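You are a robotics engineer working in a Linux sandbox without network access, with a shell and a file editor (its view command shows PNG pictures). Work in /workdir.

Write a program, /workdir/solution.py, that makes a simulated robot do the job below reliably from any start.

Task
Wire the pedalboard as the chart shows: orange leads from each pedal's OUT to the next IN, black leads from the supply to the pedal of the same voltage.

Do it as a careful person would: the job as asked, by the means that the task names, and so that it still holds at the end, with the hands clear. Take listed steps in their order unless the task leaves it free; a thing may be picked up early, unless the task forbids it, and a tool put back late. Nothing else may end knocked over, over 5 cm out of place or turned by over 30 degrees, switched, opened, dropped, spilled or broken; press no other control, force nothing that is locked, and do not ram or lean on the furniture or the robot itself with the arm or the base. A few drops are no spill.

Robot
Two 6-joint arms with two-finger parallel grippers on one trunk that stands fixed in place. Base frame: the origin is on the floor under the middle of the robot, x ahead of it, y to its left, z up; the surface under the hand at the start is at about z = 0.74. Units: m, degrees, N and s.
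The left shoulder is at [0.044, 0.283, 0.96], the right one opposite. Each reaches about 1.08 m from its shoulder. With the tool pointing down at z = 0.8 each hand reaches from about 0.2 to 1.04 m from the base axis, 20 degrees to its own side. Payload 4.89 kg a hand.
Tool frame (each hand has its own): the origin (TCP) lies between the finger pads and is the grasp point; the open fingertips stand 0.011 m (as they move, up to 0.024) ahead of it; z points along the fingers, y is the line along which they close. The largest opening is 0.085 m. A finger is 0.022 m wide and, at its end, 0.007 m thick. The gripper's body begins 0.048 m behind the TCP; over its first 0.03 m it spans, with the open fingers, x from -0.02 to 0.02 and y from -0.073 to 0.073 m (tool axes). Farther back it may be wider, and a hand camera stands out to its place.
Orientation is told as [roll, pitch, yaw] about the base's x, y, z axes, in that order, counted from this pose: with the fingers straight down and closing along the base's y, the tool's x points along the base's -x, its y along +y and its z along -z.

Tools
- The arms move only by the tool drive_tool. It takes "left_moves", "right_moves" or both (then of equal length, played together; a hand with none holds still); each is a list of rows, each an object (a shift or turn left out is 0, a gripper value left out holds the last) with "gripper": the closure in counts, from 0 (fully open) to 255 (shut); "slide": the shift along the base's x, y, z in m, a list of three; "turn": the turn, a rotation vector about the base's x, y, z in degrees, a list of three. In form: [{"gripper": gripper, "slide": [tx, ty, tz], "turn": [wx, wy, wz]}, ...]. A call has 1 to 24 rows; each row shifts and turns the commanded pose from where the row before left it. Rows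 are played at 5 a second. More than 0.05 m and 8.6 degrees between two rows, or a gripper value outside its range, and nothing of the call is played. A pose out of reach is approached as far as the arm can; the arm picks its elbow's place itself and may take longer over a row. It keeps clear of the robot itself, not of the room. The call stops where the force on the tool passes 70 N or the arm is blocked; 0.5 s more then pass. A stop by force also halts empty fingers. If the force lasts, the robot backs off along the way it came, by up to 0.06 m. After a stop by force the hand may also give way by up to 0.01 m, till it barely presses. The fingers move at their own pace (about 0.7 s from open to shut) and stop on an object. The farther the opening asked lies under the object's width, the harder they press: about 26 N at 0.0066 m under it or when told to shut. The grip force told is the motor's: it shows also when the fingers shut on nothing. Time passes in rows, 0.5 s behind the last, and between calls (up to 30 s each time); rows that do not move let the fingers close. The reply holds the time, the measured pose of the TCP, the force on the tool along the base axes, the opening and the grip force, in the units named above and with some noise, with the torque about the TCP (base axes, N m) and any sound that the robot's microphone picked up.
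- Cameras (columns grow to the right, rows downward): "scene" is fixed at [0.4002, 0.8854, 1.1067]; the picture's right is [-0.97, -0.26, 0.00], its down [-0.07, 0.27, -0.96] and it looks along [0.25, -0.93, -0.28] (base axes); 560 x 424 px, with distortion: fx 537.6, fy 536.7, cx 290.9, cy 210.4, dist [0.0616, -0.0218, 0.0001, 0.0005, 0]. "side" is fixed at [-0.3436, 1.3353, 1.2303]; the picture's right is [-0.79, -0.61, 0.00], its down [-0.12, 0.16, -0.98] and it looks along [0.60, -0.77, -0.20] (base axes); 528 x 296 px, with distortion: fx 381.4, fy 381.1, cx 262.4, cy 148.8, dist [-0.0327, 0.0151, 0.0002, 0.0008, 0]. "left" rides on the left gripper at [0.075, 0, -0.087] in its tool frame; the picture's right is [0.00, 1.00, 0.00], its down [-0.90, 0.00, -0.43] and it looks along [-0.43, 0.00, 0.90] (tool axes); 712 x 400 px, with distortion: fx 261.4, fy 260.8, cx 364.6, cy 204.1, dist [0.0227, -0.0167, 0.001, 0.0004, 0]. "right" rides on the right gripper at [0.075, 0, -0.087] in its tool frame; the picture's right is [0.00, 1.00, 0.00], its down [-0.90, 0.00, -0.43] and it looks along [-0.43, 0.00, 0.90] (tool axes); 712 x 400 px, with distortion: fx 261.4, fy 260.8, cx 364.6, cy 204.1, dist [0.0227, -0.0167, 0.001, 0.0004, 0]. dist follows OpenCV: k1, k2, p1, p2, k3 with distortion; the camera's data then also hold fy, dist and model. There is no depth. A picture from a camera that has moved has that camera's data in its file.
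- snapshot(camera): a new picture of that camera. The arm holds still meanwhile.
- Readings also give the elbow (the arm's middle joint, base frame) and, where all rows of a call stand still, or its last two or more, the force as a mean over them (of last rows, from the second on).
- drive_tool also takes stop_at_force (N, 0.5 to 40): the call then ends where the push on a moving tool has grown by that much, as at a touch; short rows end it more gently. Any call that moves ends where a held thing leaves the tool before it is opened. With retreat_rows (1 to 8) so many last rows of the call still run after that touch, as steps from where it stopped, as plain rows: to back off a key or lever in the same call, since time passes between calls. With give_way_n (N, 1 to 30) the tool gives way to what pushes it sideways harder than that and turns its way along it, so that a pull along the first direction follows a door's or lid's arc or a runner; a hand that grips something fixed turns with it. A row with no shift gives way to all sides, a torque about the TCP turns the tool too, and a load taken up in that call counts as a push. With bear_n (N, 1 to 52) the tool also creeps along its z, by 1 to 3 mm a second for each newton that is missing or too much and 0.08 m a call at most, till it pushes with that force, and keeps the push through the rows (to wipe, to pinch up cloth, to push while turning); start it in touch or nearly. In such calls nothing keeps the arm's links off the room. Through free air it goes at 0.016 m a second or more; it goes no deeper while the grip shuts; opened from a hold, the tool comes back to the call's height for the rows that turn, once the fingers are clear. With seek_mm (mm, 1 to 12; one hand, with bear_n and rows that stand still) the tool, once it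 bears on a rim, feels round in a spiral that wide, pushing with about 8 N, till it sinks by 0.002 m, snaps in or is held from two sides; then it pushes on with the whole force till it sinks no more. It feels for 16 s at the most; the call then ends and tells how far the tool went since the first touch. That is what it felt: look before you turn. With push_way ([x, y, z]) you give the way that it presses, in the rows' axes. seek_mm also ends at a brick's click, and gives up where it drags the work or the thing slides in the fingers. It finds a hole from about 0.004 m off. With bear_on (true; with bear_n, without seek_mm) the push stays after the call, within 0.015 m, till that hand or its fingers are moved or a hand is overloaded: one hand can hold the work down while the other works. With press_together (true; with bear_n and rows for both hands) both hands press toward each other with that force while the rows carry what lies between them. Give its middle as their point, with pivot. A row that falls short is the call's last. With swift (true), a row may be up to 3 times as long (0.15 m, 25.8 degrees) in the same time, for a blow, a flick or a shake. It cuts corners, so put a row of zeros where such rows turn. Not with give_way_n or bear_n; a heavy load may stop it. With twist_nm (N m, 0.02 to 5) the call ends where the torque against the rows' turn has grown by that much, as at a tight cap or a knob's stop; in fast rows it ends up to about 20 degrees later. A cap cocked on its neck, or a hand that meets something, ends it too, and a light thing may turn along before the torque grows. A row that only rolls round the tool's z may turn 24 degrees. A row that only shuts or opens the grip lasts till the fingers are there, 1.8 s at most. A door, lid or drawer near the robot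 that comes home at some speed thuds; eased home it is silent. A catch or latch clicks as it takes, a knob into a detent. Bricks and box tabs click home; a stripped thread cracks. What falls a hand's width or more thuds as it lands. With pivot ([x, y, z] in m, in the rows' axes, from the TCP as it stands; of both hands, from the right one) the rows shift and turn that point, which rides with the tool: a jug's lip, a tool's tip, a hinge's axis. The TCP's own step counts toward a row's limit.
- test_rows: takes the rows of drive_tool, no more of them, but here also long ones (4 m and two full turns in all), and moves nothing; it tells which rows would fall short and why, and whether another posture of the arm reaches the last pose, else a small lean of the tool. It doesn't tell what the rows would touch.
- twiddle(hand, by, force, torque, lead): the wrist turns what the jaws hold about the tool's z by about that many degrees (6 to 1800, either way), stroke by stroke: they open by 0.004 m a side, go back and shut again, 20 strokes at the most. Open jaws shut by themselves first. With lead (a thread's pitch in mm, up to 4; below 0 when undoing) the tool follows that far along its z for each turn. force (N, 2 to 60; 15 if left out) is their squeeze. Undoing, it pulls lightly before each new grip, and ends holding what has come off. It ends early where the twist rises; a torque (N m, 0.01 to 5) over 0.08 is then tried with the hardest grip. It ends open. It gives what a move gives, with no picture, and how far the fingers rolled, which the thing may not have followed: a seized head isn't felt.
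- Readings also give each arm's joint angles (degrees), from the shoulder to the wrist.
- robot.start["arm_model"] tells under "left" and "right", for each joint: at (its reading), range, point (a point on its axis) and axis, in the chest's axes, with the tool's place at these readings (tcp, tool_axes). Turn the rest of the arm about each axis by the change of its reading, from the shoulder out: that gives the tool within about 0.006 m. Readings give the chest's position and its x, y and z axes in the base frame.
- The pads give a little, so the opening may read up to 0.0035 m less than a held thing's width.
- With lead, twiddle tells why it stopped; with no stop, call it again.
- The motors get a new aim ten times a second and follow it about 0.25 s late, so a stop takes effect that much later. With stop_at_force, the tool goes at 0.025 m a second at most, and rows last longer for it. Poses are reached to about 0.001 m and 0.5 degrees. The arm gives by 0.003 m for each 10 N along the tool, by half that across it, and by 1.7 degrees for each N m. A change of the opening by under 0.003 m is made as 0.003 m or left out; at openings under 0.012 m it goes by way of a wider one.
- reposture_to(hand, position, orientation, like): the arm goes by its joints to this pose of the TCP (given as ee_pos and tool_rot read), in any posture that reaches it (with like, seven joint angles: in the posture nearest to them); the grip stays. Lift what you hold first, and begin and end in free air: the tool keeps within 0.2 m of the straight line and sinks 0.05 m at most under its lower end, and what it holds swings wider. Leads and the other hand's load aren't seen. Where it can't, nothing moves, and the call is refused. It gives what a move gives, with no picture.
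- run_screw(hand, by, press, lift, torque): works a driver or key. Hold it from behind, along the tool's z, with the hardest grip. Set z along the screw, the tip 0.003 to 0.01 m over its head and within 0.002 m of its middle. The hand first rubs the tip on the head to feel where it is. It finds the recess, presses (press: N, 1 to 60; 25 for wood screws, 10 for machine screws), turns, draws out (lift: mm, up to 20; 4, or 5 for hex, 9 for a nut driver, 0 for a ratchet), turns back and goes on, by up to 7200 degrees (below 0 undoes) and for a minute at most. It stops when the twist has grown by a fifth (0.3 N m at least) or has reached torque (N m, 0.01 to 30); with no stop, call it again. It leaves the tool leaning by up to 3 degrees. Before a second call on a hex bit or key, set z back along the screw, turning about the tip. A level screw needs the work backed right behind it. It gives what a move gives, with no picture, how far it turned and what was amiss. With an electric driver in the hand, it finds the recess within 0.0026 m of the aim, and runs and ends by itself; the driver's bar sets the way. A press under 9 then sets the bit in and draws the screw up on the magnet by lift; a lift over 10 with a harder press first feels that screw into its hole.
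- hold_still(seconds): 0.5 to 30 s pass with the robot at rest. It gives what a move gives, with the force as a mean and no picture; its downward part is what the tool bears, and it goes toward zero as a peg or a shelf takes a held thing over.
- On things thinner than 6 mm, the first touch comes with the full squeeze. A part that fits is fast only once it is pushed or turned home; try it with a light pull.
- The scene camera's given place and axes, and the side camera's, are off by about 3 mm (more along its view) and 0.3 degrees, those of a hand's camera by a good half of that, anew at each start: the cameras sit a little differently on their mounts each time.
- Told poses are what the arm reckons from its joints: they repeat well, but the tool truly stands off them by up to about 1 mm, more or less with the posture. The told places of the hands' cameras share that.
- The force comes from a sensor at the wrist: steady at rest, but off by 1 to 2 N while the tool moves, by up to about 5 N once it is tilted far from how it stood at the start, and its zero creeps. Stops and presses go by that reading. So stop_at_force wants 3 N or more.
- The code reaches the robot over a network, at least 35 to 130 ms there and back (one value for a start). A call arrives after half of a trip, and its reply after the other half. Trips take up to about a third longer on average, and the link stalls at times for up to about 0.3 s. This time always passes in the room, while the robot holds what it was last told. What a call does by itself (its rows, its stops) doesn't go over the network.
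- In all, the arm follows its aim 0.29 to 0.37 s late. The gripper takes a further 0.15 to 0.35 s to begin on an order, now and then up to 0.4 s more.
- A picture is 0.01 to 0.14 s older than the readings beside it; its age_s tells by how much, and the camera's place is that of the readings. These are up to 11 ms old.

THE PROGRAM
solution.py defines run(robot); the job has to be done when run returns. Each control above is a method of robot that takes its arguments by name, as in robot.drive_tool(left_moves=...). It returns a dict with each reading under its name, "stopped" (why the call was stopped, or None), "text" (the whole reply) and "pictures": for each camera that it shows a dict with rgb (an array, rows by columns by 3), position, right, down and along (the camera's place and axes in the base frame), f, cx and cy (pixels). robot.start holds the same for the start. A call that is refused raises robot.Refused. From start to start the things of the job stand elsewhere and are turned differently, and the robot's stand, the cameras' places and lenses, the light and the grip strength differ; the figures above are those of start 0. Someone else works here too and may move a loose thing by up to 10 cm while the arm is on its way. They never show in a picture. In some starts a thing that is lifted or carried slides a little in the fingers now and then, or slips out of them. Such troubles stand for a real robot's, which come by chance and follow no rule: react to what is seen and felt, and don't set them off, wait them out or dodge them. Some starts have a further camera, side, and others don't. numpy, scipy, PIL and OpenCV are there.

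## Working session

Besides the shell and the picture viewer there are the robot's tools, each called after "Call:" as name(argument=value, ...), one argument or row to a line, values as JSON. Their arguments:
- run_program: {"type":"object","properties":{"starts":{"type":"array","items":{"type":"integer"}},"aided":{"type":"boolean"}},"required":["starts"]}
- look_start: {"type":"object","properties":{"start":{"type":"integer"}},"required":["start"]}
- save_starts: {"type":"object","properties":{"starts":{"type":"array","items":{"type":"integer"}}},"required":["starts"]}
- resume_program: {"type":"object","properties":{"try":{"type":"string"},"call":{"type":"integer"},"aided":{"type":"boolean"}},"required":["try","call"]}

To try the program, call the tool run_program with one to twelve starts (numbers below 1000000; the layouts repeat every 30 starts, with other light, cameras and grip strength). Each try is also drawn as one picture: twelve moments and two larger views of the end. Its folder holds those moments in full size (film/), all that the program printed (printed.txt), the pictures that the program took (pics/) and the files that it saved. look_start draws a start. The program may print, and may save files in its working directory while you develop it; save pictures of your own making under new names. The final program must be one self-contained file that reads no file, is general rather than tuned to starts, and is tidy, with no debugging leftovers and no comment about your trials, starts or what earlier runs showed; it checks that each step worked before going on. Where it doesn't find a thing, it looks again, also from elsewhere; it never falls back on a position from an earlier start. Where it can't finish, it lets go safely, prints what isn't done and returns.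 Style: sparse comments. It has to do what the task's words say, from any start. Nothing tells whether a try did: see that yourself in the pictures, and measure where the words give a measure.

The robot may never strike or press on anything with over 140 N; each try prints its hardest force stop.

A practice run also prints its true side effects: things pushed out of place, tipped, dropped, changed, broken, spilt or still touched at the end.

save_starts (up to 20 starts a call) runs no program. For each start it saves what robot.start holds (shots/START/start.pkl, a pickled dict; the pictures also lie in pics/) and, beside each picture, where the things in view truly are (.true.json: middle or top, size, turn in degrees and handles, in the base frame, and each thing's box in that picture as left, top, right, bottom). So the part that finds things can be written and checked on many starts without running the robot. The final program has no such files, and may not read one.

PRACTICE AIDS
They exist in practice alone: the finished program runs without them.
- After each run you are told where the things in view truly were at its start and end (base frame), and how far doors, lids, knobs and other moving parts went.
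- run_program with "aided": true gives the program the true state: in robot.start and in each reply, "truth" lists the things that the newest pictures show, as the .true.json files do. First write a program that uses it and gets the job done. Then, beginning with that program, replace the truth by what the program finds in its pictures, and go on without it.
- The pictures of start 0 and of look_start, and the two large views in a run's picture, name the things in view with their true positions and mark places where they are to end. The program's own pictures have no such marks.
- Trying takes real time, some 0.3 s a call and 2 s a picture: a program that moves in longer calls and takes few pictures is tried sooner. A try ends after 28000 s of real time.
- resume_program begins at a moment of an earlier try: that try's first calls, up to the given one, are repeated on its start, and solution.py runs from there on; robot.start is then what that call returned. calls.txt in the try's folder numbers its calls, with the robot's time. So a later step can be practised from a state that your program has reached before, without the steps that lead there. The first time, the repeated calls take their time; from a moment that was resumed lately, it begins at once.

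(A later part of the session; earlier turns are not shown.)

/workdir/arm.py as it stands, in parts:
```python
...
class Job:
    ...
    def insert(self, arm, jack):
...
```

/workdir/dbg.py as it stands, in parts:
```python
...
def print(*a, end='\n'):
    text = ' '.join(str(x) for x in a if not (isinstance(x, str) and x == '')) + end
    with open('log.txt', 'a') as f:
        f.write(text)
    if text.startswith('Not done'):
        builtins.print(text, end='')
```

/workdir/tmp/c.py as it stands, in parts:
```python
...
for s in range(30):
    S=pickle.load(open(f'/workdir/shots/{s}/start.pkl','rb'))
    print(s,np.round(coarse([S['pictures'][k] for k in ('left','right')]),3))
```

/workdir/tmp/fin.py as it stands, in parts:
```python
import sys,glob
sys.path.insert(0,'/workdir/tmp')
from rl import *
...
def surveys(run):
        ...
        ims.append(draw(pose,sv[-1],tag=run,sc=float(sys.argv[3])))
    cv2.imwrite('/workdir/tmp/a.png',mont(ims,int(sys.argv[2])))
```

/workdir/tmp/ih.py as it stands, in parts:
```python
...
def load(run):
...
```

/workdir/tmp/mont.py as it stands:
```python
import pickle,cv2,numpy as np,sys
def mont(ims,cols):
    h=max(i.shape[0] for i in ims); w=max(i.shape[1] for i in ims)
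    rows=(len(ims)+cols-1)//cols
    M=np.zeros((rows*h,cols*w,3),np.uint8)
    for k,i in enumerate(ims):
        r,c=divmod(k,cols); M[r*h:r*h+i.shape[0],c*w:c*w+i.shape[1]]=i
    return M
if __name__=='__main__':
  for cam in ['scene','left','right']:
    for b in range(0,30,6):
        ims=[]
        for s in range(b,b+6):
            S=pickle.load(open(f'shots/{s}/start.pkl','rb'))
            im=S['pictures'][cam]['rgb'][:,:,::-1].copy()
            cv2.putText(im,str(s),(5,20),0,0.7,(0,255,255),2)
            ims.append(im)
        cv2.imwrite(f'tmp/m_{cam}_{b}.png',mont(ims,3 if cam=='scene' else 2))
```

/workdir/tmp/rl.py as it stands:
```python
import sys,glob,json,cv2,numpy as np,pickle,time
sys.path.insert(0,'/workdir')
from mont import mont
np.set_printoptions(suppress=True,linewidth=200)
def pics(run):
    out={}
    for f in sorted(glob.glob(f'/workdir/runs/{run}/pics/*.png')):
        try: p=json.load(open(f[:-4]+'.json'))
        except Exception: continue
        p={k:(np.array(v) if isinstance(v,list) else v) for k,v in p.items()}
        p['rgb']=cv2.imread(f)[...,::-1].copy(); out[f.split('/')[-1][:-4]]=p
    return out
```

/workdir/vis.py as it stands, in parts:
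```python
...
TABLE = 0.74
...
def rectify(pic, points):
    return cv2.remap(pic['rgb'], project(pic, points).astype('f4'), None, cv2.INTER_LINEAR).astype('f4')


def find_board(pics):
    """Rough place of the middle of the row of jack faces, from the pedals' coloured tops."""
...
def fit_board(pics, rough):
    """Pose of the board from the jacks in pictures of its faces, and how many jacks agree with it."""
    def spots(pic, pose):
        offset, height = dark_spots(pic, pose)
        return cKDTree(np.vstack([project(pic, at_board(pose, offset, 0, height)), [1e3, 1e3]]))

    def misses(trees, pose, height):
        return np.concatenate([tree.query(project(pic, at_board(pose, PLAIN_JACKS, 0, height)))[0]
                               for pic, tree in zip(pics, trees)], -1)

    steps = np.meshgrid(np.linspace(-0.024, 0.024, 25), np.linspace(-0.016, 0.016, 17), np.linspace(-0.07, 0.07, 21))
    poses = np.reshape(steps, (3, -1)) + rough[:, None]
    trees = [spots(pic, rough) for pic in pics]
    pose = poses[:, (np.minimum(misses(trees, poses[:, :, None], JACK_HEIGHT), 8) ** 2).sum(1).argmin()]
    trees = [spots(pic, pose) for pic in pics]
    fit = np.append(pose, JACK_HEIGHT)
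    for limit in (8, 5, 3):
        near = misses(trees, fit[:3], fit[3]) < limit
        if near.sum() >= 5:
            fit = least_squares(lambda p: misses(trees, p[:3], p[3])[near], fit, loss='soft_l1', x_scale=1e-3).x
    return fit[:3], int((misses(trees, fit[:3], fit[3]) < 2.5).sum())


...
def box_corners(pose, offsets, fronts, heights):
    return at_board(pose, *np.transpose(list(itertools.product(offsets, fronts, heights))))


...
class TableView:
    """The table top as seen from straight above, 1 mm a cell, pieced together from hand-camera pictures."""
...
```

```bash
cd /workdir && for s in 37 38 39 40 52 59; do echo "=== $s"; cut -c1-240 runs/015_start$s/log.txt | uniq -c | sed 's/^ *1 //' | head -50; done
```

```text
=== 37
[ 0.6265 -0.005   0.0171] [ 0.6269 -0.0067  0.0128] (19, 16) [[0.0009, -0.0014, 0.0032], [-0.0003, -0.0002, 0.0006]]

park r@-9,23,103 c0.0
park r@-6,33,92 c0.0
park l@12,20,129 c0.0
shift l@12,8,92 c0.3
spread orange l@36,-3,96 c0.0
first 0.137 [34. 11.] l@29,12,18 c0.0 grip 0.0,0.2,-6.3 hole [[-0.0, -0.8]] BLOCKED 5:-0 BLOCKED 2:1 BLOCKED 4:0 SETBACK the plug would not go in
first 0.181 [ 9. 13.] l@33,11,33 c0.0 grip -2.0,0.0,-7.2 hole [[-0.4, -1.2]] in 13:-1 34:12 max 20board [ 1.6  0.4 -1.4] 0.99

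second 0.137 l@9,16,-50 c0.0 grip -0.7,-0.6,0.0 hole [[-0.0, -1.6]] in 19:-1 30:13 max 17
park l@28,16,136 c0.0
spread orange l@-5,12,-3 c0.0
spread orange crossed l@3,13,-50 c0.0
stage r@8,10,0 c0.0
first 0.075 [-3. 13.] l@19,20,82 c0.0 grip -2.7,-0.2,-0.6 hole [[-0.0, -1.6]] in 19:-1 28:10 max 16
second -0.075 r@-3,12,-86 c0.0 grip -2.1,-0.2,-0.3 hole [[-0.0, -0.8]] in 19:-2 29:9 max 10
spread orange r@-15,8,83 c0.0
first -0.137 [-24.  18.] r@-14,11,-8 c0.0 grip -0.8,-0.2,0.0 hole [[-0.4, -0.0]] in 19:-1 29:9 max 12
second -0.206 r@-26,17,-74 c0.0 grip -0.9,-0.6,0.0 hole [[-0.0, 0.4]] in 20:-2 31:14 max 14board [-0.5 -0.2  1. ] 0.99

spread black crossed r@-2,32,75 c0.0
spread black crossed r@0,35,-9 c1.3 cable0.09 w2.4
spread black crossed l@4,28,-18 c0.0
spread black crossed r@-18,44,98 c2.9 cable0.20 z25 w0.0
      3 spread black crossed SETBACK there is no place to take the lead by
spread black crossed r@-18,44,96 c3.9 cable0.20 z26 w0.0
spread black crossed r@-18,44,101 c4.9 cable0.20 z23 w0.0
spread black crossed r@-18,44,99 c5.9 cable0.20 z26 w0.0
spread black crossed r@-18,44,94 c6.9 cable0.20 z51 w0.0
spread black crossed r@-18,44,95 c7.9 cable0.20 z48 w0.0
spread black crossed r@-18,44,94 c8.9 cable0.20 z49 w0.0
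      4 spread black crossed SETBACK there is no place to take the lead by
spread black crossed r@-17,44,93 c9.9 cable0.20 z20 w0.0
Not done: SUPPLY to ECHO
Not done: SUPPLY to CHORUS
Not done: SUPPLY to FUZZ
=== 38
[ 0.6948  0.0266 -0.0135] [ 0.6955  0.0247 -0.015 ] (19, 17) [[-0.002, 0.0008, 0.0016], [-0.0, -0.0011, -0.0016]]

park r@-11,26,105 c0.0
park r@-8,33,90 c0.0
park l@5,20,84 c0.0
spread orange l@36,9,61 c0.0
first 0.137 [34. 11.] l@26,15,-30 c0.0 grip -2.2,0.2,0.3 hole [[0.4, 0.4]] BLOCKED 1:0 BLOCKED 4:-3 BLOCKED -1:1 SETBACK the plug would not go in
first 0.137 [31. 11.] l@8,13,-38 c0.0 grip -1.7,0.0,-0.3 hole [[-0.0, 0.4]] BLOCKED 5:-1 in 19:-1 31:13 max 18
second 0.181 l@30,11,59 c0.0 grip -2.7,0.2,0.3 hole [[-0.0, 0.8]] in 13:-2 30:13 max 16
spread orange l@0,10,113 c0.0
first 0.075 [ 1. 22.] l@7,11,-39 c0.0 grip -1.2,0.0,-0.3 hole [[-0.0, -0.4]] in 14:-2 30:13 max 16
second -0.075 r@-2,22,-82 c0.0 grip -2.5,0.0,0.3 hole [[-0.0, -0.0]] in 19:-2 29:9 max 12
spread orange r@-18,8,87 c0.0
first -0.137 [-26.  20.] r@-14,10,-10 c0.0 grip -1.2,0.0,0.3 hole [[0.8, 0.4]] in 19:-2 29:8 max 12
second -0.206 r@-26,19,-87 c0.0 grip -2.4,0.2,0.3 hole [[-0.0, 0.4]] in 18:-2 30:14 max 16
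spread black l@-4,33,84 c0.0
first 0.000 [-1. 26.] l@18,35,106 c0.0 grip 7.5,-7.4,-0.3 hole [] in 8:-7 11:12 max 12
second -0.106 SETBACK the free plug was not seen
second -0.106 l@4,18,-159 c1.4 cable0.14 w2.0UNSEATED 0.0

first 0.000 [-8. 30.] l@1,8,0 c0.0 grip 1.7,-0.2,-14.6 hole [] BLOCKED 4:1 7:8 7:16 8:23 BLOCKED 6:1 7:13 8:21 BLOCKED 4:3 4:14 5:25 SETBACK the plug would not go in
first -0.106 [-7. 30.] r@-9,23,45 c0.0 grip 9.8,-8.0,-0.3 hole [[0.8, 0.4]] in 4:-1 9:6 max 9
second 0.000 r@-7,30,-98 c0.0 grip 7.2,-8.0,-1.7 hole [] in 7:-0 12:7 max 10
first 0.106 [ 1. 28.] r@3,13,160 c0.3 grip 11.3,0.0,-13.8 hole [[0.8, 0.8]] BLOCKED -2:-1 -2:12 -1:17 BLOCKED -2:3 -2:15 -1:23 BLOCKED -4:1 -4:15 -4:22 SETBACK the plug would not go in
first 0.106 [ 0. 28.] l@5,26,97 c0.0 grip 7.7,-8.0,0.0 hole [[-0.0, -0.4]] in 6:-1 11:8 max 12
second -0.031 r@0,27,137 c0.0 grip 7.7,-8.0,0.0 hole [] in 2:0 12:9 max 9
first 0.212 [22. 30.] l@24,27,126 c0.0 grip 7.1,-8.0,-1.1 hole [[-0.4, 0.4]] in 6:-0 11:7 max 9
second 0.031 l@22,30,133 c0.0 grip 7.2,-8.0,0.0 hole [] in 2:0 12:6 max 10
=== 39
[ 0.6862 -0.1186  0.0316] [ 0.6877 -0.1193  0.0285] (19, 16) [[-0.0016, -0.0008, -0.0003], [0.0018, -0.0021, -0.0005]]

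park r@-1,28,85 c0.0
park r@5,35,153 c0.0
park l@16,16,117 c0.3
spread orange l@37,-3,60 c0.0 SETBACK the cable caught
stage l@49,-2,39 c0.3
stage l@24,22,86 c0.3
stage l@25,22,84 c1.0
first 0.137 [25. 22.] l@34,-6,61 c0.0 SETBACK the cable caughtboard [ 2.   0.8 -2. ] 0.99

first 0.137 [25. 23.] l@35,-1,66 c0.0 SETBACK the cable caughtboard [-1.4 -0.4  1.6] 0.99

first 0.137 [25. 22.] l@35,2,68 c0.0 SETBACK the cable caught
spread orange crossed l@23,13,-167 c0.3
first 0.137 [28. 13.] l@22,26,16 c0.3 grip -1.8,0.2,0.0 hole [[0.8, -0.0]] in 20:-1 30:9 max 17
second 0.181 l@28,12,-15 c0.0 grip -1.0,0.0,0.9 hole [[0.8, -0.0]] in 19:-1 31:13 max 18
spread orange r@10,8,89 c0.3 z9 w3.2 SETBACK the fingers missed the plug
spread orange r@10,9,97 c1.0 z2 SETBACK the cable caughtboard [-2.6 -1.5  2.7] 0.99

park l@32,32,90 c0.0
spread orange r@11,10,97 c1.0 SETBACK the cable caughtboard [-2.9 -1.7  3. ] 0.99

spread orange r@11,10,97 c0.3 SETBACK the cable caughtboard [-2.7 -1.6  3.3] 0.99

spread orange r@11,10,97 c1.0 z10 w3.2 SETBACK the fingers missed the plug
spread orange r@1,10,88 c1.3 cable0.10 w3.6
first 0.075 [2. 8.] r@6,7,9 c0.3 grip -1.7,0.0,0.0 hole [[-0.0, -0.4]] in 19:-1 29:9 max 13
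second -0.075 r@1,6,-59 c0.0 grip -1.9,0.0,0.6 hole [[0.4, -0.4]] in 19:-2 30:10 max 12
spread orange r@-14,9,104 c0.0
first -0.206 [-14.  11.] r@-24,18,-41 c0.0 grip -2.0,0.0,0.3 hole [[0.4, -0.0]] in 19:-2 29:9 max 11
second -0.137 r@-12,7,37 c0.0 grip -1.0,0.0,0.0 hole [[0.4, -0.4]] in 19:-2 30:9 max 13
first -0.106 [ 9. 31.] r@-9,31,-59 c0.0 grip 8.6,-8.0,-2.3 hole [[-0.0, 0.4]] in 2:0 11:5 max 9
second 0.000 r@5,31,99 c0.0 grip 11.0,-8.0,-0.6 hole [] in -1:2 8:7 max 11
first 0.106 [21. 33.] l@37,31,72 c0.0 grip 2.4,-0.2,-11.2 hole [[0.8, -0.8]] in 6:-2 12:13 max 15
second -0.031 l@17,34,-137 c0.0 grip 6.8,-8.0,-0.9 hole [] in 7:-1 12:5 max 8
first 0.212 [30. 24.] l@31,15,91 c0.0 grip 8.2,-8.0,0.0 hole [[0.8, -0.0]] in 7:-0 12:6 max 11
second 0.031 l@30,24,127 c0.0 grip 8.9,-6.8,0.0 hole [] in 5:-1 9:7 max 8
=== 40
[ 0.6339  0.0013 -0.0345] [ 6.341e-01 -2.000e-04 -3.760e-02] (18, 17) [[0.0016, -0.0014, 0.001], [0.0005, 0.0006, -0.0005]]

park r@-20,19,85 c0.0
park r@-18,33,90 c0.0
park l@6,22,122 c0.0
park l@10,33,90 c0.0
shift l@7,6,95 c1.1 cable0.05 w2.9
spread orange l@37,6,100 c0.0
spread orange l@36,11,-28 c0.0
first 0.137 [35. 11.] l@29,20,35 c0.3 grip -6.7,0.0,3.7 SETBACK the plug sits askew in the fingers
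first 0.137 [37. 12.] l@10,14,-27 c0.0 grip -0.6,0.2,-5.4 hole [[1.2, 0.4]] BLOCKED 14:-3 14:9 16:14 BLOCKED 3:2 BLOCKED 2:0 SETBACK the plug would not go in
first 0.181 [ 9. 14.] l@38,14,44 c0.0 grip -2.8,0.0,0.3 hole [[0.8, 0.8]] in 20:-2 30:9 max 11
second 0.137 l@6,15,9 c0.3 grip -1.9,0.0,1.1 hole [[0.8, 0.8]] in 18:-0 31:12 max 19
spread orange crossed l@5,12,34 c0.0
spread orange crossed l@-4,25,-105 c0.0
first -0.075 [ 8. 11.] r@0,13,-31 c0.0 grip -1.7,-0.2,-0.3 hole [[0.8, -1.2]] in 19:-1 29:10 max 12
second 0.075 l@6,10,56 c0.0 grip -3.3,0.2,0.9 hole [[0.8, 0.8]] in 18:-3 30:14 max 18
spread orange r@-24,6,73 c1.1 cable0.05 w3.2
first -0.206 [-14.  11.] r@-21,12,-23 c0.0 grip -1.8,0.0,0.0 hole [[0.4, -1.2]] in 18:-2 29:9 max 11
second -0.137 r@-12,7,31 c0.0 grip -0.1,-0.4,-0.3 hole [[0.8, -1.2]] in 18:-0 30:11 max 18
spread black crossed r@-14,32,75 c0.0
first 0.000 [-0. 28.] l@12,32,72 c0.0 grip 7.3,-8.0,-0.3 hole [] SETBACK the cable caught
first -0.106 [-0. 30.] r@-1,42,-180 c0.0 w2.9 SETBACK the fingers missed the plug
spread black crossed l@-1,36,166 c1.2 cable0.06 w1.6
spread black crossed l@33,16,78 c0.0
spread black crossed l@0,24,-4 c0.0
spread black crossed l@0,24,-5 c0.7
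spread black crossed r@-4,36,24 c1.4 cable0.13 w2.4
spread black crossed l@4,34,-155 c1.1 cable0.04 w1.6
spread black crossed l@-2,35,4 c1.3 cable0.10 w2.4
spread black crossed l@-1,29,-92 c0.3 z9 w1.6 SETBACK the fingers missed the plug
spread black crossed l@-1,28,-84 c1.0
spread black crossed r@-5,35,153 c1.1 cable0.04 w1.9
spread black crossed r@-6,36,-161 c0.0
spread black crossed SETBACK there is no place to take the lead by
      2 spread black crossed SETBACK the lead is no longer there
spread black crossed SETBACK there is no place to take the lead by
Not done: SUPPLY to ECHO
Not done: SUPPLY to CHORUS
Not done: SUPPLY to FUZZ
=== 52
[ 0.6969 -0.0793  0.0228] [ 0.6958 -0.0789  0.023 ] (19, 16) [[0.0019, 0.0009, 0.0014], [0.0009, -0.0007, 0.0005]]

park r@-18,19,113 c0.0
park r@-16,33,93 c0.0
park l@13,14,60 c0.0
park l@16,33,93 c0.0
spread orange l@28,8,124 c0.0
spread orange l@26,15,19 c0.3
park SETBACK the lead is no longer there
first 0.137 [30. 13.] l@26,11,-6 c0.3 grip -0.9,-0.2,-0.3 hole [[0.8, -0.4]] in 20:-1 30:10 max 13
second 0.181 l@29,13,41 c0.3 grip 0.5,0.2,-6.6 hole [[0.4, -0.4]] BLOCKED 13:-2 14:11 15:16 BLOCKED 4:1 BLOCKED 3:1 SETBACK the plug would not go in
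second 0.181 l@23,12,36 c0.0 grip -1.2,0.0,-3.2 hole [[0.8, -0.4]] in 15:-3 34:10 max 19board [ 1.2  0.5 -1. ] 0.98

spread orange r@-1,10,77 c0.0
first 0.075 [-4. 20.] r@8,11,-17 c0.0 grip -1.7,0.4,0.3 hole [[0.4, 0.4]] BLOCKED 8:0 BLOCKED 2:2 BLOCKED 1:1 SETBACK the plug would not go in
first -0.075 [ 2. 13.] r@-12,14,-30 c0.0 grip -1.5,0.2,0.9 hole [[0.4, 0.4]] in 19:-1 29:9 max 19
second 0.075 r@3,12,53 c0.0 grip -1.9,0.2,0.0 hole [[-0.0, 0.8]] in 20:-2 31:9 max 11
park SETBACK the lead is no longer there
spread orange r@-30,9,72 c1.2 cable0.08 w4.0
first -0.137 [-26.  15.] r@-14,9,-5 c0.0 grip -1.8,0.2,0.6 hole [[-0.0, 0.4]] BLOCKED 6:-0 BLOCKED 3:-0 BLOCKED 1:2 SETBACK the plug would not go in
first -0.137 [-27.  15.] r@-11,13,19 c0.0 grip -1.0,0.2,0.6 hole [[0.4, 0.4]] in 18:0 31:13 max 17
second -0.206 r@-27,14,-65 c0.3 grip -0.6,0.0,1.4 hole [[-0.0, 0.8]] BLOCKED 9:-0 BLOCKED 5:-0 BLOCKED 1:2 SETBACK the plug would not go in
second -0.206 r@-25,13,-59 c0.0 grip -0.4,0.2,0.3 hole [[0.4, 0.4]] in 14:-3 31:12 max 17
spread black crossed r@-12,33,67 c0.0
first 0.000 [ 0. 30.] l@18,32,75 c0.0 grip 10.1,-7.8,-0.3 hole [] in 4:0 9:9 max 10
second -0.106 r@4,38,-173 c0.0 grip 8.5,-8.0,-0.3 hole [[-0.0, 0.8]] in 6:-0 11:6 max 10
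spread black crossed r@-0,30,33 c0.0
spread black crossed l@11,30,30 c0.0
spread black crossed l@10,29,23 c0.0
spread black crossed l@11,29,21 c0.7
spread black crossed l@10,40,-1 c1.3 cable0.11 w1.9
spread black crossed l@10,42,-36 c0.3
spread black crossed l@10,42,-1 c1.0
spread black crossed l@10,42,-8 c1.7
stage l@42,15,79 c0.0
spread black crossed l@10,42,-6 c2.4
spread black crossed l@10,42,-10 c3.1
spread black crossed l@10,42,3 c3.8
first 0.106 [ 5. 25.] l@30,16,74 c0.0 grip 8.8,-8.0,-1.1 hole [[1.2, -0.4]] in 5:-1 10:7 max 8
second -0.031 r@6,27,-89 c0.3 grip 9.4,-8.0,-0.9 hole [] in 2:-0 11:6 max 9
spread black crossed l@10,42,-12 c0.3
spread black crossed l@22,41,0 c0.3
spread black crossed l@21,42,0 c1.0
spread black crossed l@60,-13,-119 c0.3 z40 w0.0 SETBACK the fingers missed the plug
spread black crossed SETBACK the lead is no longer there
spread black crossed l@21,42,-11 c1.7
spread black crossed l@59,-13,-116 c1.7 z40 w0.0 SETBACK the fingers missed the plug
spread black crossed l@22,46,0 c2.4 cable0.04 w1.6
spread black crossed l@-1,13,-133 c0.3 w3.2 SETBACK the fingers missed the plug
spread black crossed l@-1,13,-134 c1.0 w3.5 SETBACK the fingers missed the plug
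=== 59
[ 0.6267 -0.0717  0.007 ] [ 0.6279 -0.0724  0.0122] (19, 16) [[0.0013, 0.001, 0.0007], [0.0008, 0.0011, 0.0002]]

park r@-16,20,94 c0.0
park r@-12,32,92 c0.0
park l@-3,20,96 c0.0
park l@20,33,92 c0.0
spread orange l@37,2,113 c0.0board [-3.4 -0.4  3.3] 0.99

first 0.137 [36. 10.] l@30,16,-3 c0.3 grip 0.0,0.0,-3.7 hole [[-0.4, -2.0]] in 14:-4 36:15 max 19board [ 3.1  1.4 -3.3] 0.99

second 0.181 l@37,13,66 c0.3 grip -2.3,0.0,-6.6 hole [[-0.4, -2.8]] in 18:-1 30:12 max 18
spread orange r@7,7,99 c0.0
first -0.075 [ 8. 11.] r@-3,18,-46 c0.0 grip -1.1,-0.4,-0.3 hole [[-0.0, -2.0]] in 19:-1 29:10 max 12
second 0.075 r@6,10,52 c0.0 grip -0.7,-0.6,-0.3 hole [[-0.0, -2.0]] in 18:-1 29:9 max 11
spread orange r@-17,9,98 c0.0
first -0.137 [-25.  19.] r@-14,10,-7 c0.0 grip -1.7,-0.2,0.0 hole [[0.4, -1.6]] in 19:-2 30:13 max 13
second -0.206 r@-26,18,-81 c0.0 grip -1.9,-0.4,-0.3 hole [[-0.4, -1.6]] in 14:-3 30:13 max 16
spread black r@-8,33,53 c0.3
first 0.000 [-3. 30.] r@-0,24,-8 c0.0 grip 8.1,-8.0,-2.9 hole [] in 1:1 10:7 max 10
second -0.106 r@-9,25,-81 c0.0 grip 1.7,0.0,-14.9 hole [[-0.0, -1.2]] in 6:-1 11:6 max 10
first 0.106 [25. 32.] l@33,34,81 c0.0 grip 8.0,-8.0,0.0 hole [[-0.4, -2.0]] in 4:-1 9:6 max 10
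second -0.031 r@20,26,164 c0.0 grip 8.3,-8.0,-1.4 hole [] in 4:-1 10:12 max 12
stage l@34,20,105 c0.0
first 0.212 [14. 27.] l@35,16,79 c0.0 grip 7.3,-8.0,-0.3 hole [[-0.4, -2.4]] in 3:-1 8:7 max 9
second 0.031 l@16,26,-56 c0.3 grip 7.0,-5.6,0.0 hole [] BLOCKED 1:2 1:16 1:23 BLOCKED 1:2 1:15 2:22 BLOCKED 1:2 4:8 5:15 6:20 SETBACK the plug would not go in
second 0.031 l@14,27,-77 c0.0 grip 2.8,-0.2,-14.0 hole [] BLOCKED 5:-0 5:14 6:21 BLOCKED 2:1 5:8 5:15 6:22 BLOCKED 2:1 2:15 2:23 SETBACK the plug would not go in
second 0.031 l@14,27,-69 c0.7 grip 3.8,-0.2,-17.2 hole [] BLOCKED 5:2 5:16 5:23 BLOCKED 4:2 5:13 5:23 BLOCKED 2:1 2:14 3:22 SETBACK the plug would not go in
second 0.031 l@19,26,-154 c1.2 cable0.07 w1.7UNSEATED 0.212

spread black crossed l@21,27,3 c0.0 z8 w2.0 SETBACK the fingers missed the plug
spread black crossed l@20,29,-2 c0.3 z4 w1.7 SETBACK the fingers missed the plug
spread black l@19,29,-6 c0.3
first 0.212 [21. 24.] r@24,36,149 c0.0 grip 2.2,0.0,-13.2 hole [[-0.0, -1.6]] in 6:0 11:8 max 12
second 0.031 l@23,23,-72 c0.3 grip 3.0,-0.2,-15.2 hole [] BLOCKED 2:1 5:7 5:15 6:22 BLOCKED 5:2 5:13 5:21 BLOCKED 2:1 3:15 3:23 SETBACK the plug would not go in
second 0.031 l@16,25,-56 c1.0 grip -0.3,2.4,11.2 hole [] BLOCKED 2:1 3:13 4:20 SETBACK something is in the way of the jack SETBACK something is in the way of the jack
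second 0.031 SETBACK the free plug was not seen
second 0.031 l@14,8,-97 c1.8 cable0.15 z6 w0.0UNSEATED 0.212

stage l@12,16,66 c0.3
      4 first 0.031 [10. 27.] SETBACK the lead is no longer there
spread black crossed l@10,27,104 c0.0
Not done: SUPPLY to FUZZ
```

```bash
cd /workdir && cat > tmp/seq.py <<'E'
import sys
sys.path.insert(0,'/workdir/tmp')
from fin import *
run=sys.argv[1]; cols=int(sys.argv[2]); sc=float(sys.argv[3]); idx=eval(sys.argv[4]) if len(sys.argv)>4 else None
pose,sv,P=surveys(run)
print(len(sv),pose)
def draw2(pose,s,tag,sc):
    hid=[box_corners(pose,(-0.2,0.2),(-0.1,-0.3),(0,0.001))]
    v=TableView(s,(pose[0]-0.5,pose[1]-0.5),(pose[0]+0.06,pose[1]+0.55),hid)
    im=(255*(np.clip(v.rgb,0,255)/255)**0.7).astype('u1')[::-1,::-1,::-1].copy()
    if sc!=1: im=cv2.resize(im,None,fx=sc,fy=sc,interpolation=cv2.INTER_AREA)
    cv2.putText(im,tag,(5,18),0,0.6,(0,255,255),2); return im
idx=list(idx) if idx is not None else range(len(sv))
cv2.imwrite('/workdir/tmp/a.png',mont([draw2(pose,sv[i],str(i),sc) for i in idx],cols))
E
python3 tmp/seq.py 015_start35 3 0.6 "[0,1,2,3,4,5,12,13,16,20,21,22]"
```

```text
40 [ 0.67600762 -0.04687262  0.01745329]
```

View /workdir/tmp/a.png

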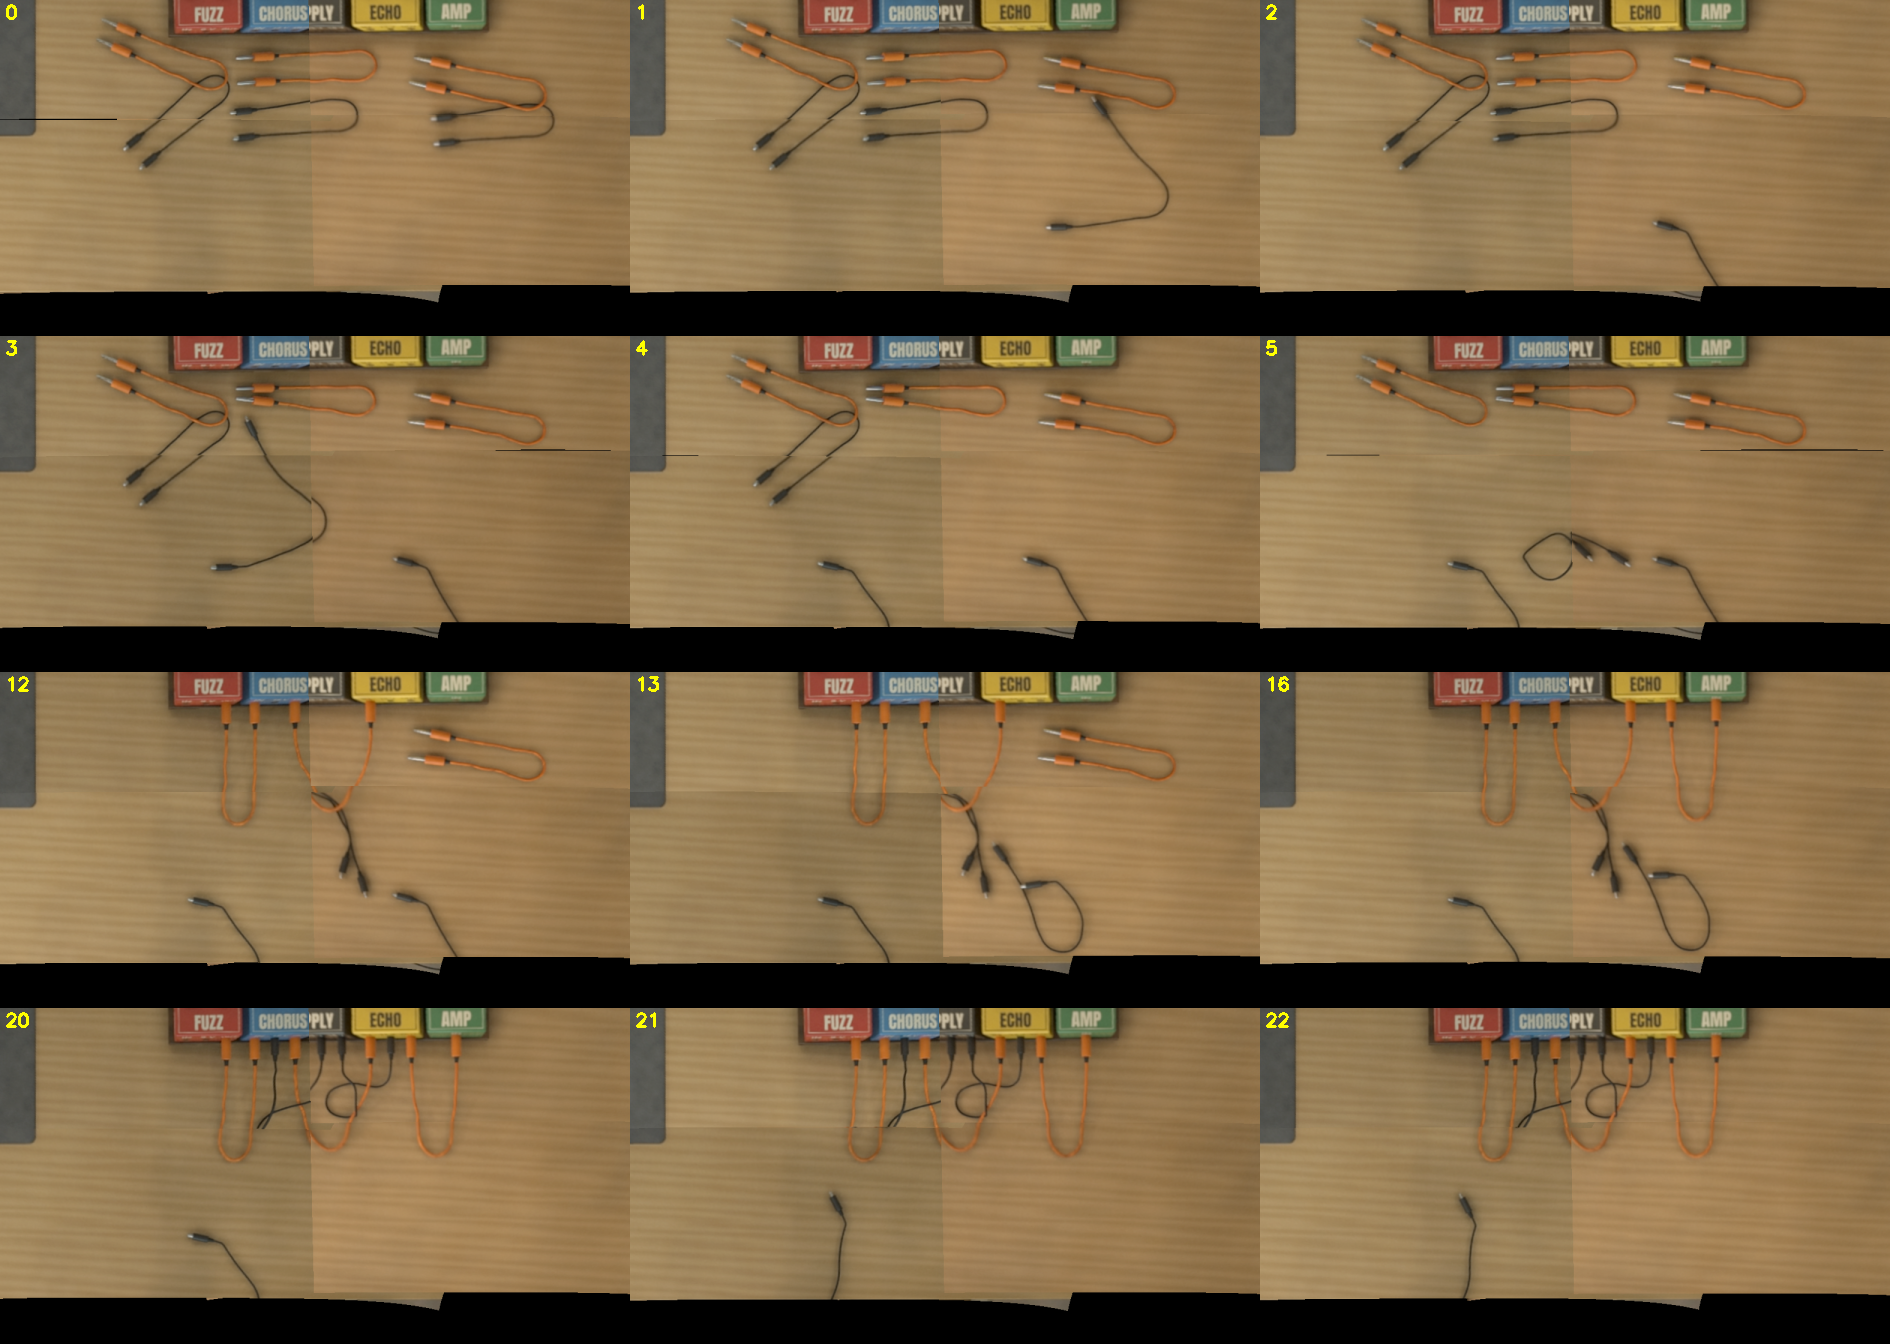

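```bash
cd /workdir && cat > tmp/seq2.py <<'E'
import sys
sys.path.insert(0,'/workdir/tmp')
from fin import *
# run cols scale idx  o0 o1 f0 f1
run=sys.argv[1]; cols=int(sys.argv[2]); sc=float(sys.argv[3]); idx=eval(sys.argv[4]); o0,o1,f0,f1=map(float,sys.argv[5:9])
pose,sv,P=surveys(run)
print(len(sv),pose)
def draw2(pose,s,tag,sc):
    hid=[box_corners(pose,(-0.2,0.2),(-0.1,-0.3),(0,0.001))]
    v=TableView(s,(pose[0]-f1,pose[1]+o0),(pose[0]-f0,pose[1]+o1),hid)
    im=(255*(np.clip(v.rgb,0,255)/255)**0.7).astype('u1')[::-1,::-1,::-1].copy()
    if sc!=1: im=cv2.resize(im,None,fx=sc,fy=sc,interpolation=cv2.INTER_AREA if sc<1 else cv2.INTER_CUBIC)
    cv2.putText(im,tag,(5,18),0,0.6,(0,255,255),2); return im
cv2.imwrite('/workdir/tmp/a.png',mont([draw2(pose,sv[i],str(i),sc) for i in idx if i<len(sv)],cols))
E
python3 tmp/seq2.py 015_start36 3 1.5 "[0,4,5,6,12,17]" 0.05 0.47 -0.1 0.22; cp tmp/a.png tmp/b.png; python3 tmp/seq2.py 015_start39 3 1.2 "[0,3,4,7,8,10,11,13,14]" -0.05 0.5 -0.1 0.28
```

```text
18 [ 0.72806852 -0.0393832  -0.05235988]
32 [ 0.69203046 -0.11574497  0.03490659]
```

View /workdir/tmp/b.png

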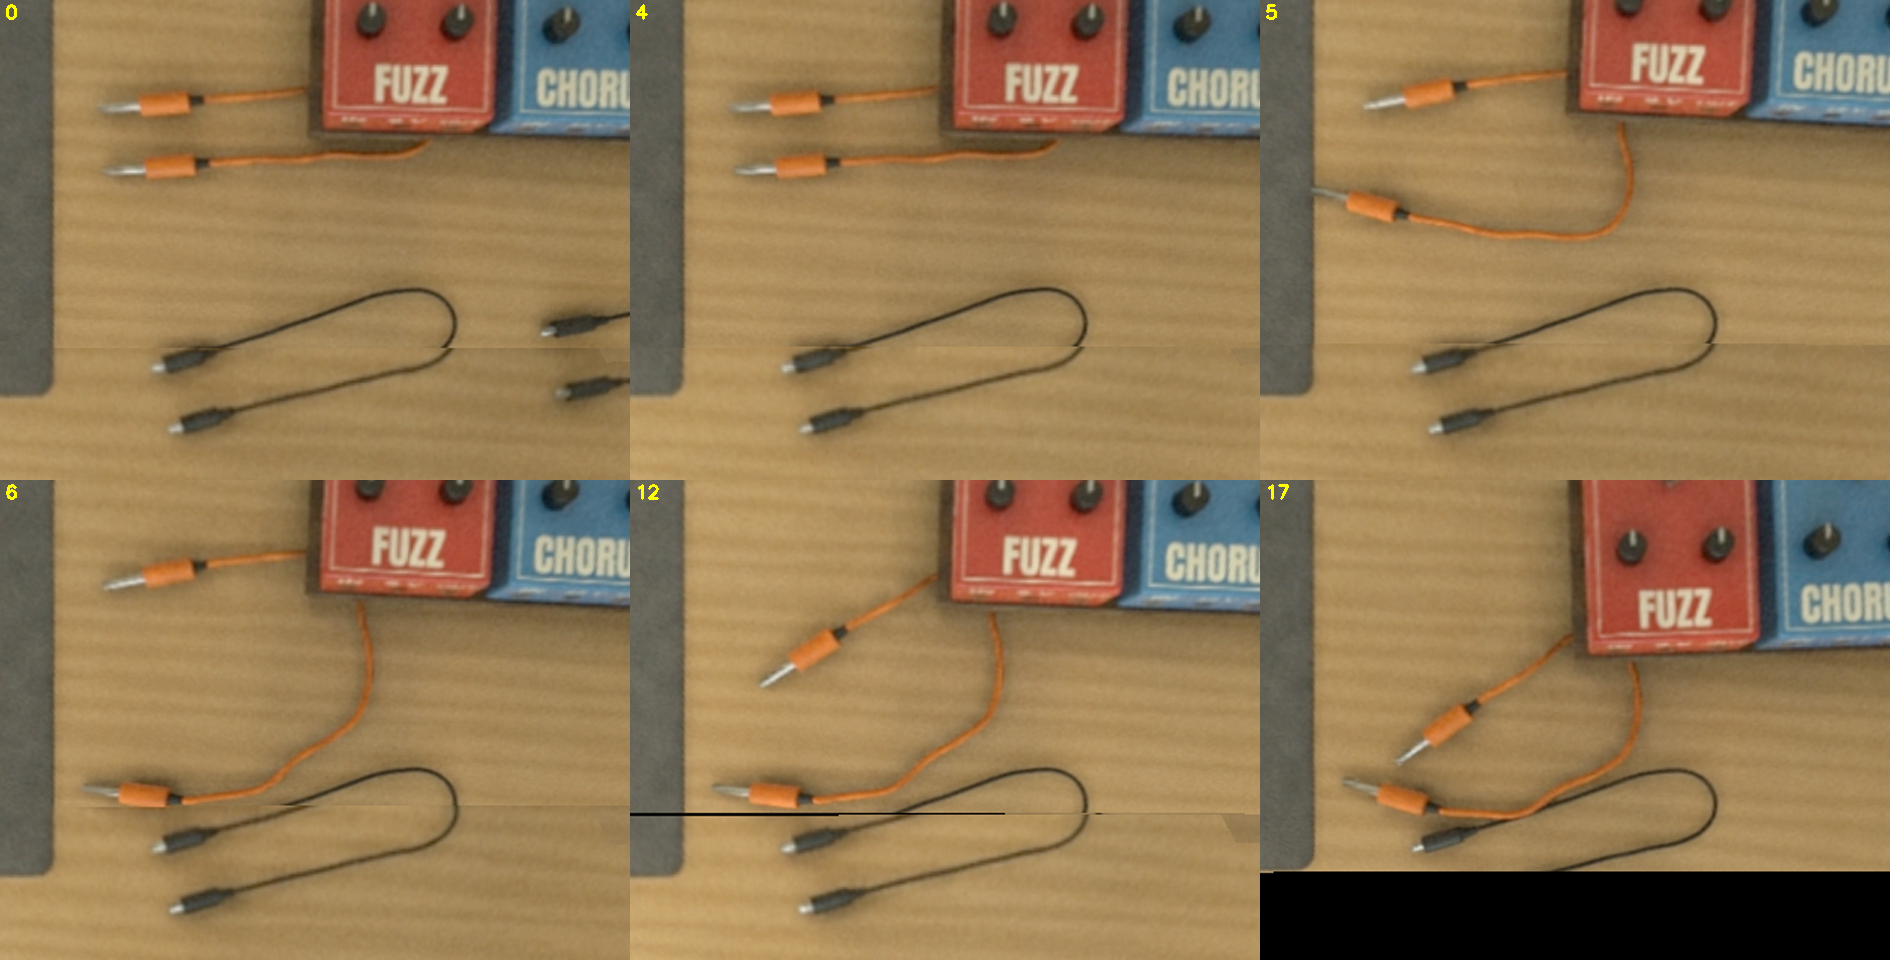

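View /workdir/tmp/a.png

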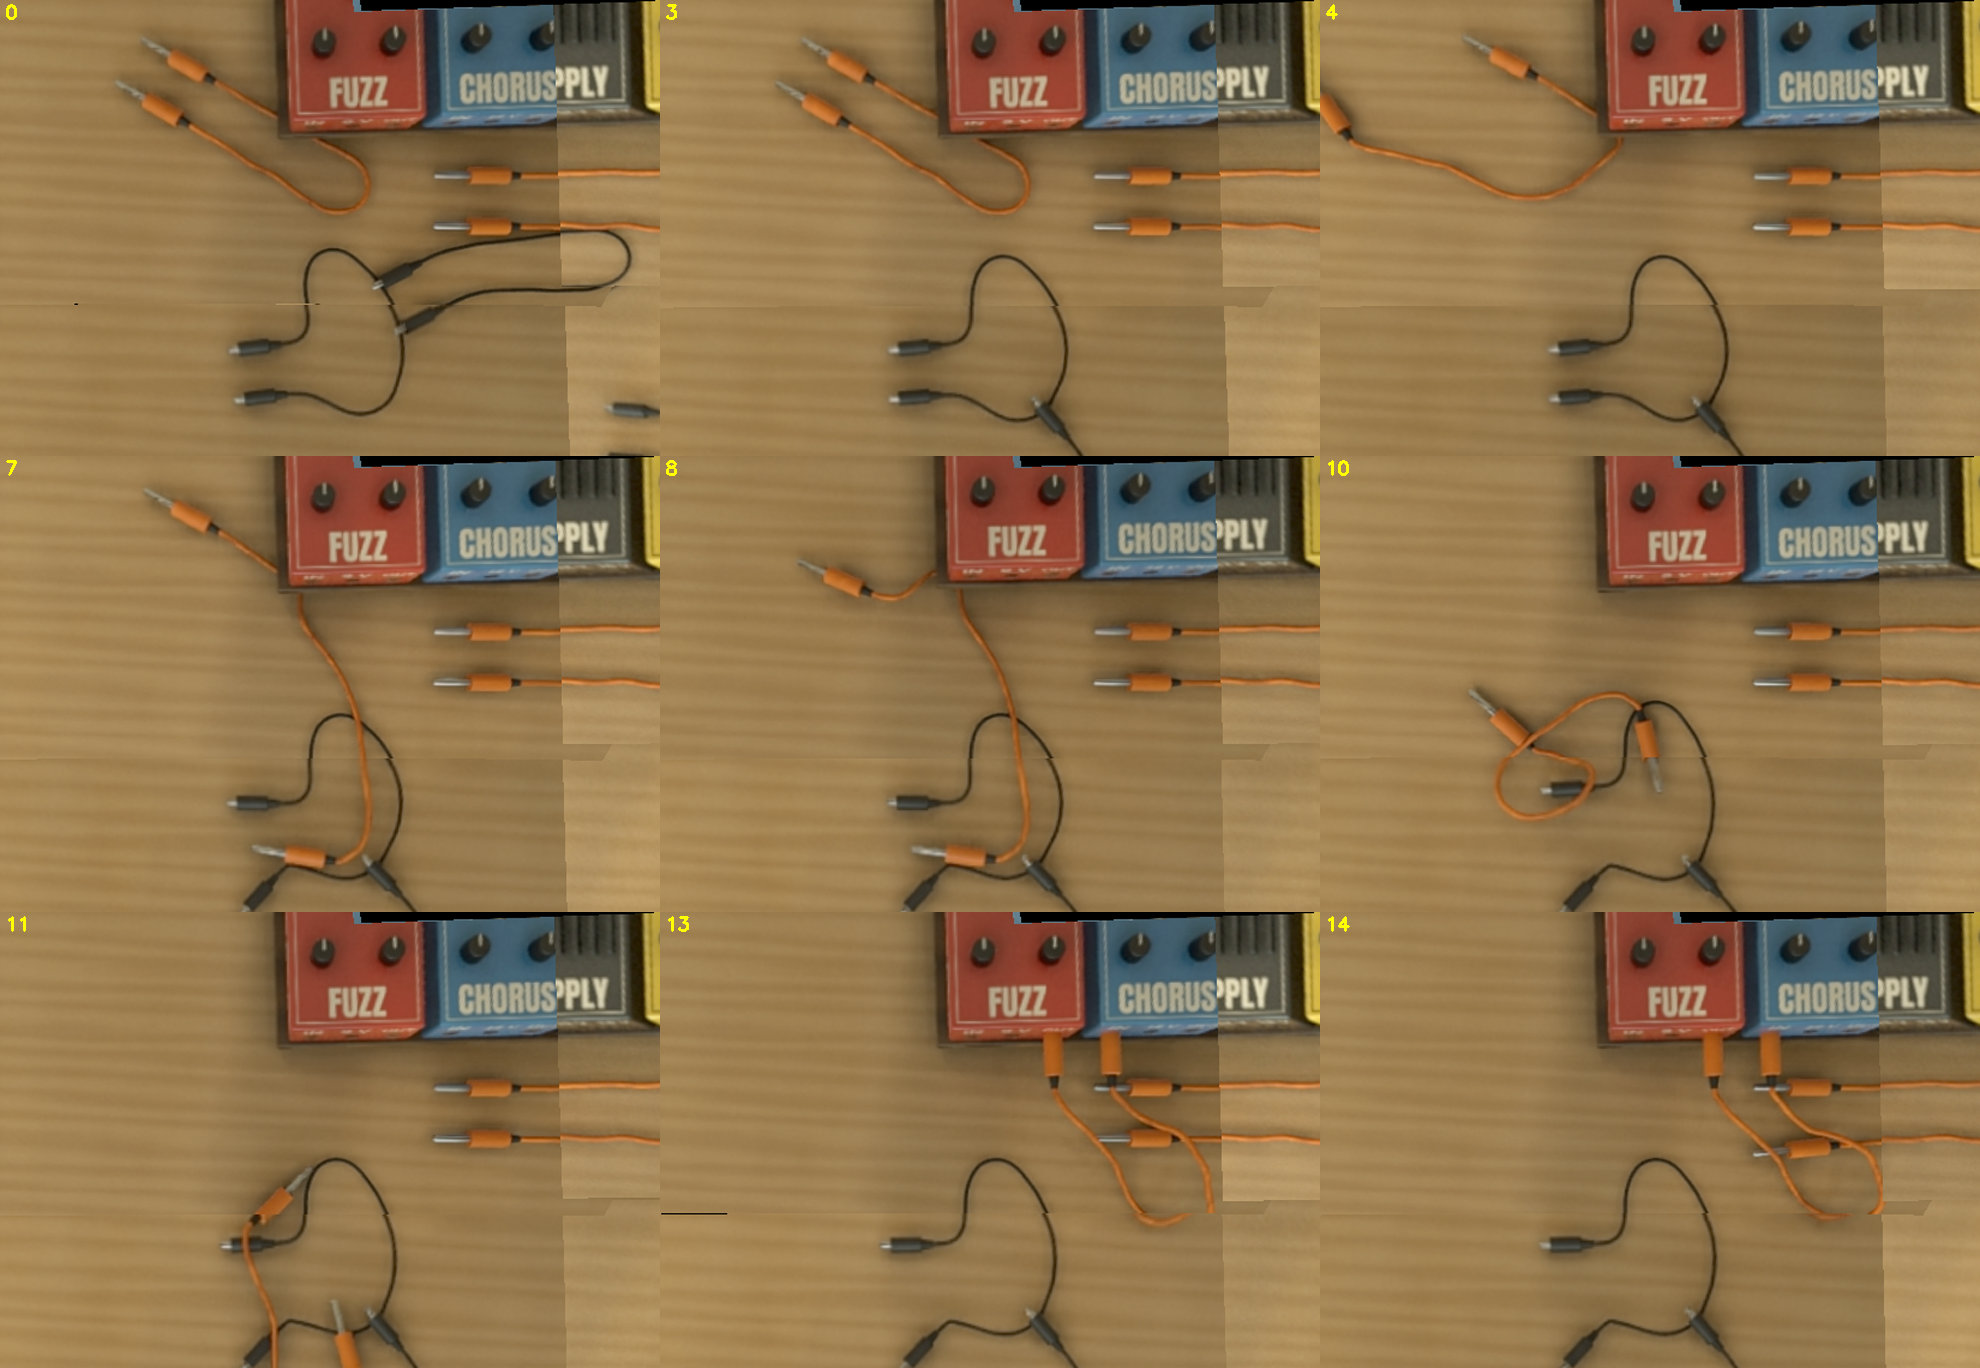

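```bash
cd /workdir && cat > tmp/all30.py <<'E'
import sys
sys.path.insert(0,'/workdir/tmp')
from rl import *
from vis import *
ims=[]
for s in range(30):
    st=pickle.load(open(f'/workdir/shots/{s}/start.pkl','rb'))
    P=[{k:(np.array(v) if isinstance(v,(list,tuple)) else v) for k,v in st['pictures'][c].items()} for c in ('left','right')]
    pose=find_board(P)[1]
    x,y=np.meshgrid(pose[0]+0.2-np.arange(0,0.55,0.0022),pose[1]+0.68-np.arange(0,1.1,0.0022),indexing='ij')
    pts=np.stack([x,y,0*x+TABLE+0.005],-1)
    a,b=rectify(P[0],pts),rectify(P[1],pts)
    im=np.where((y>0)[...,None],a,b)
    im=(255*(np.clip(im,0,255)/255)**0.7).astype('u1')[...,::-1].copy()
    cv2.putText(im,f'{s} {pose[0]:.2f} {pose[1]:.2f}',(5,18),0,0.6,(0,255,255),2); ims.append(im)
cv2.imwrite('/workdir/tmp/a.png',mont(ims,4))
E
python3 tmp/all30.py
```

```text
(no output)
```

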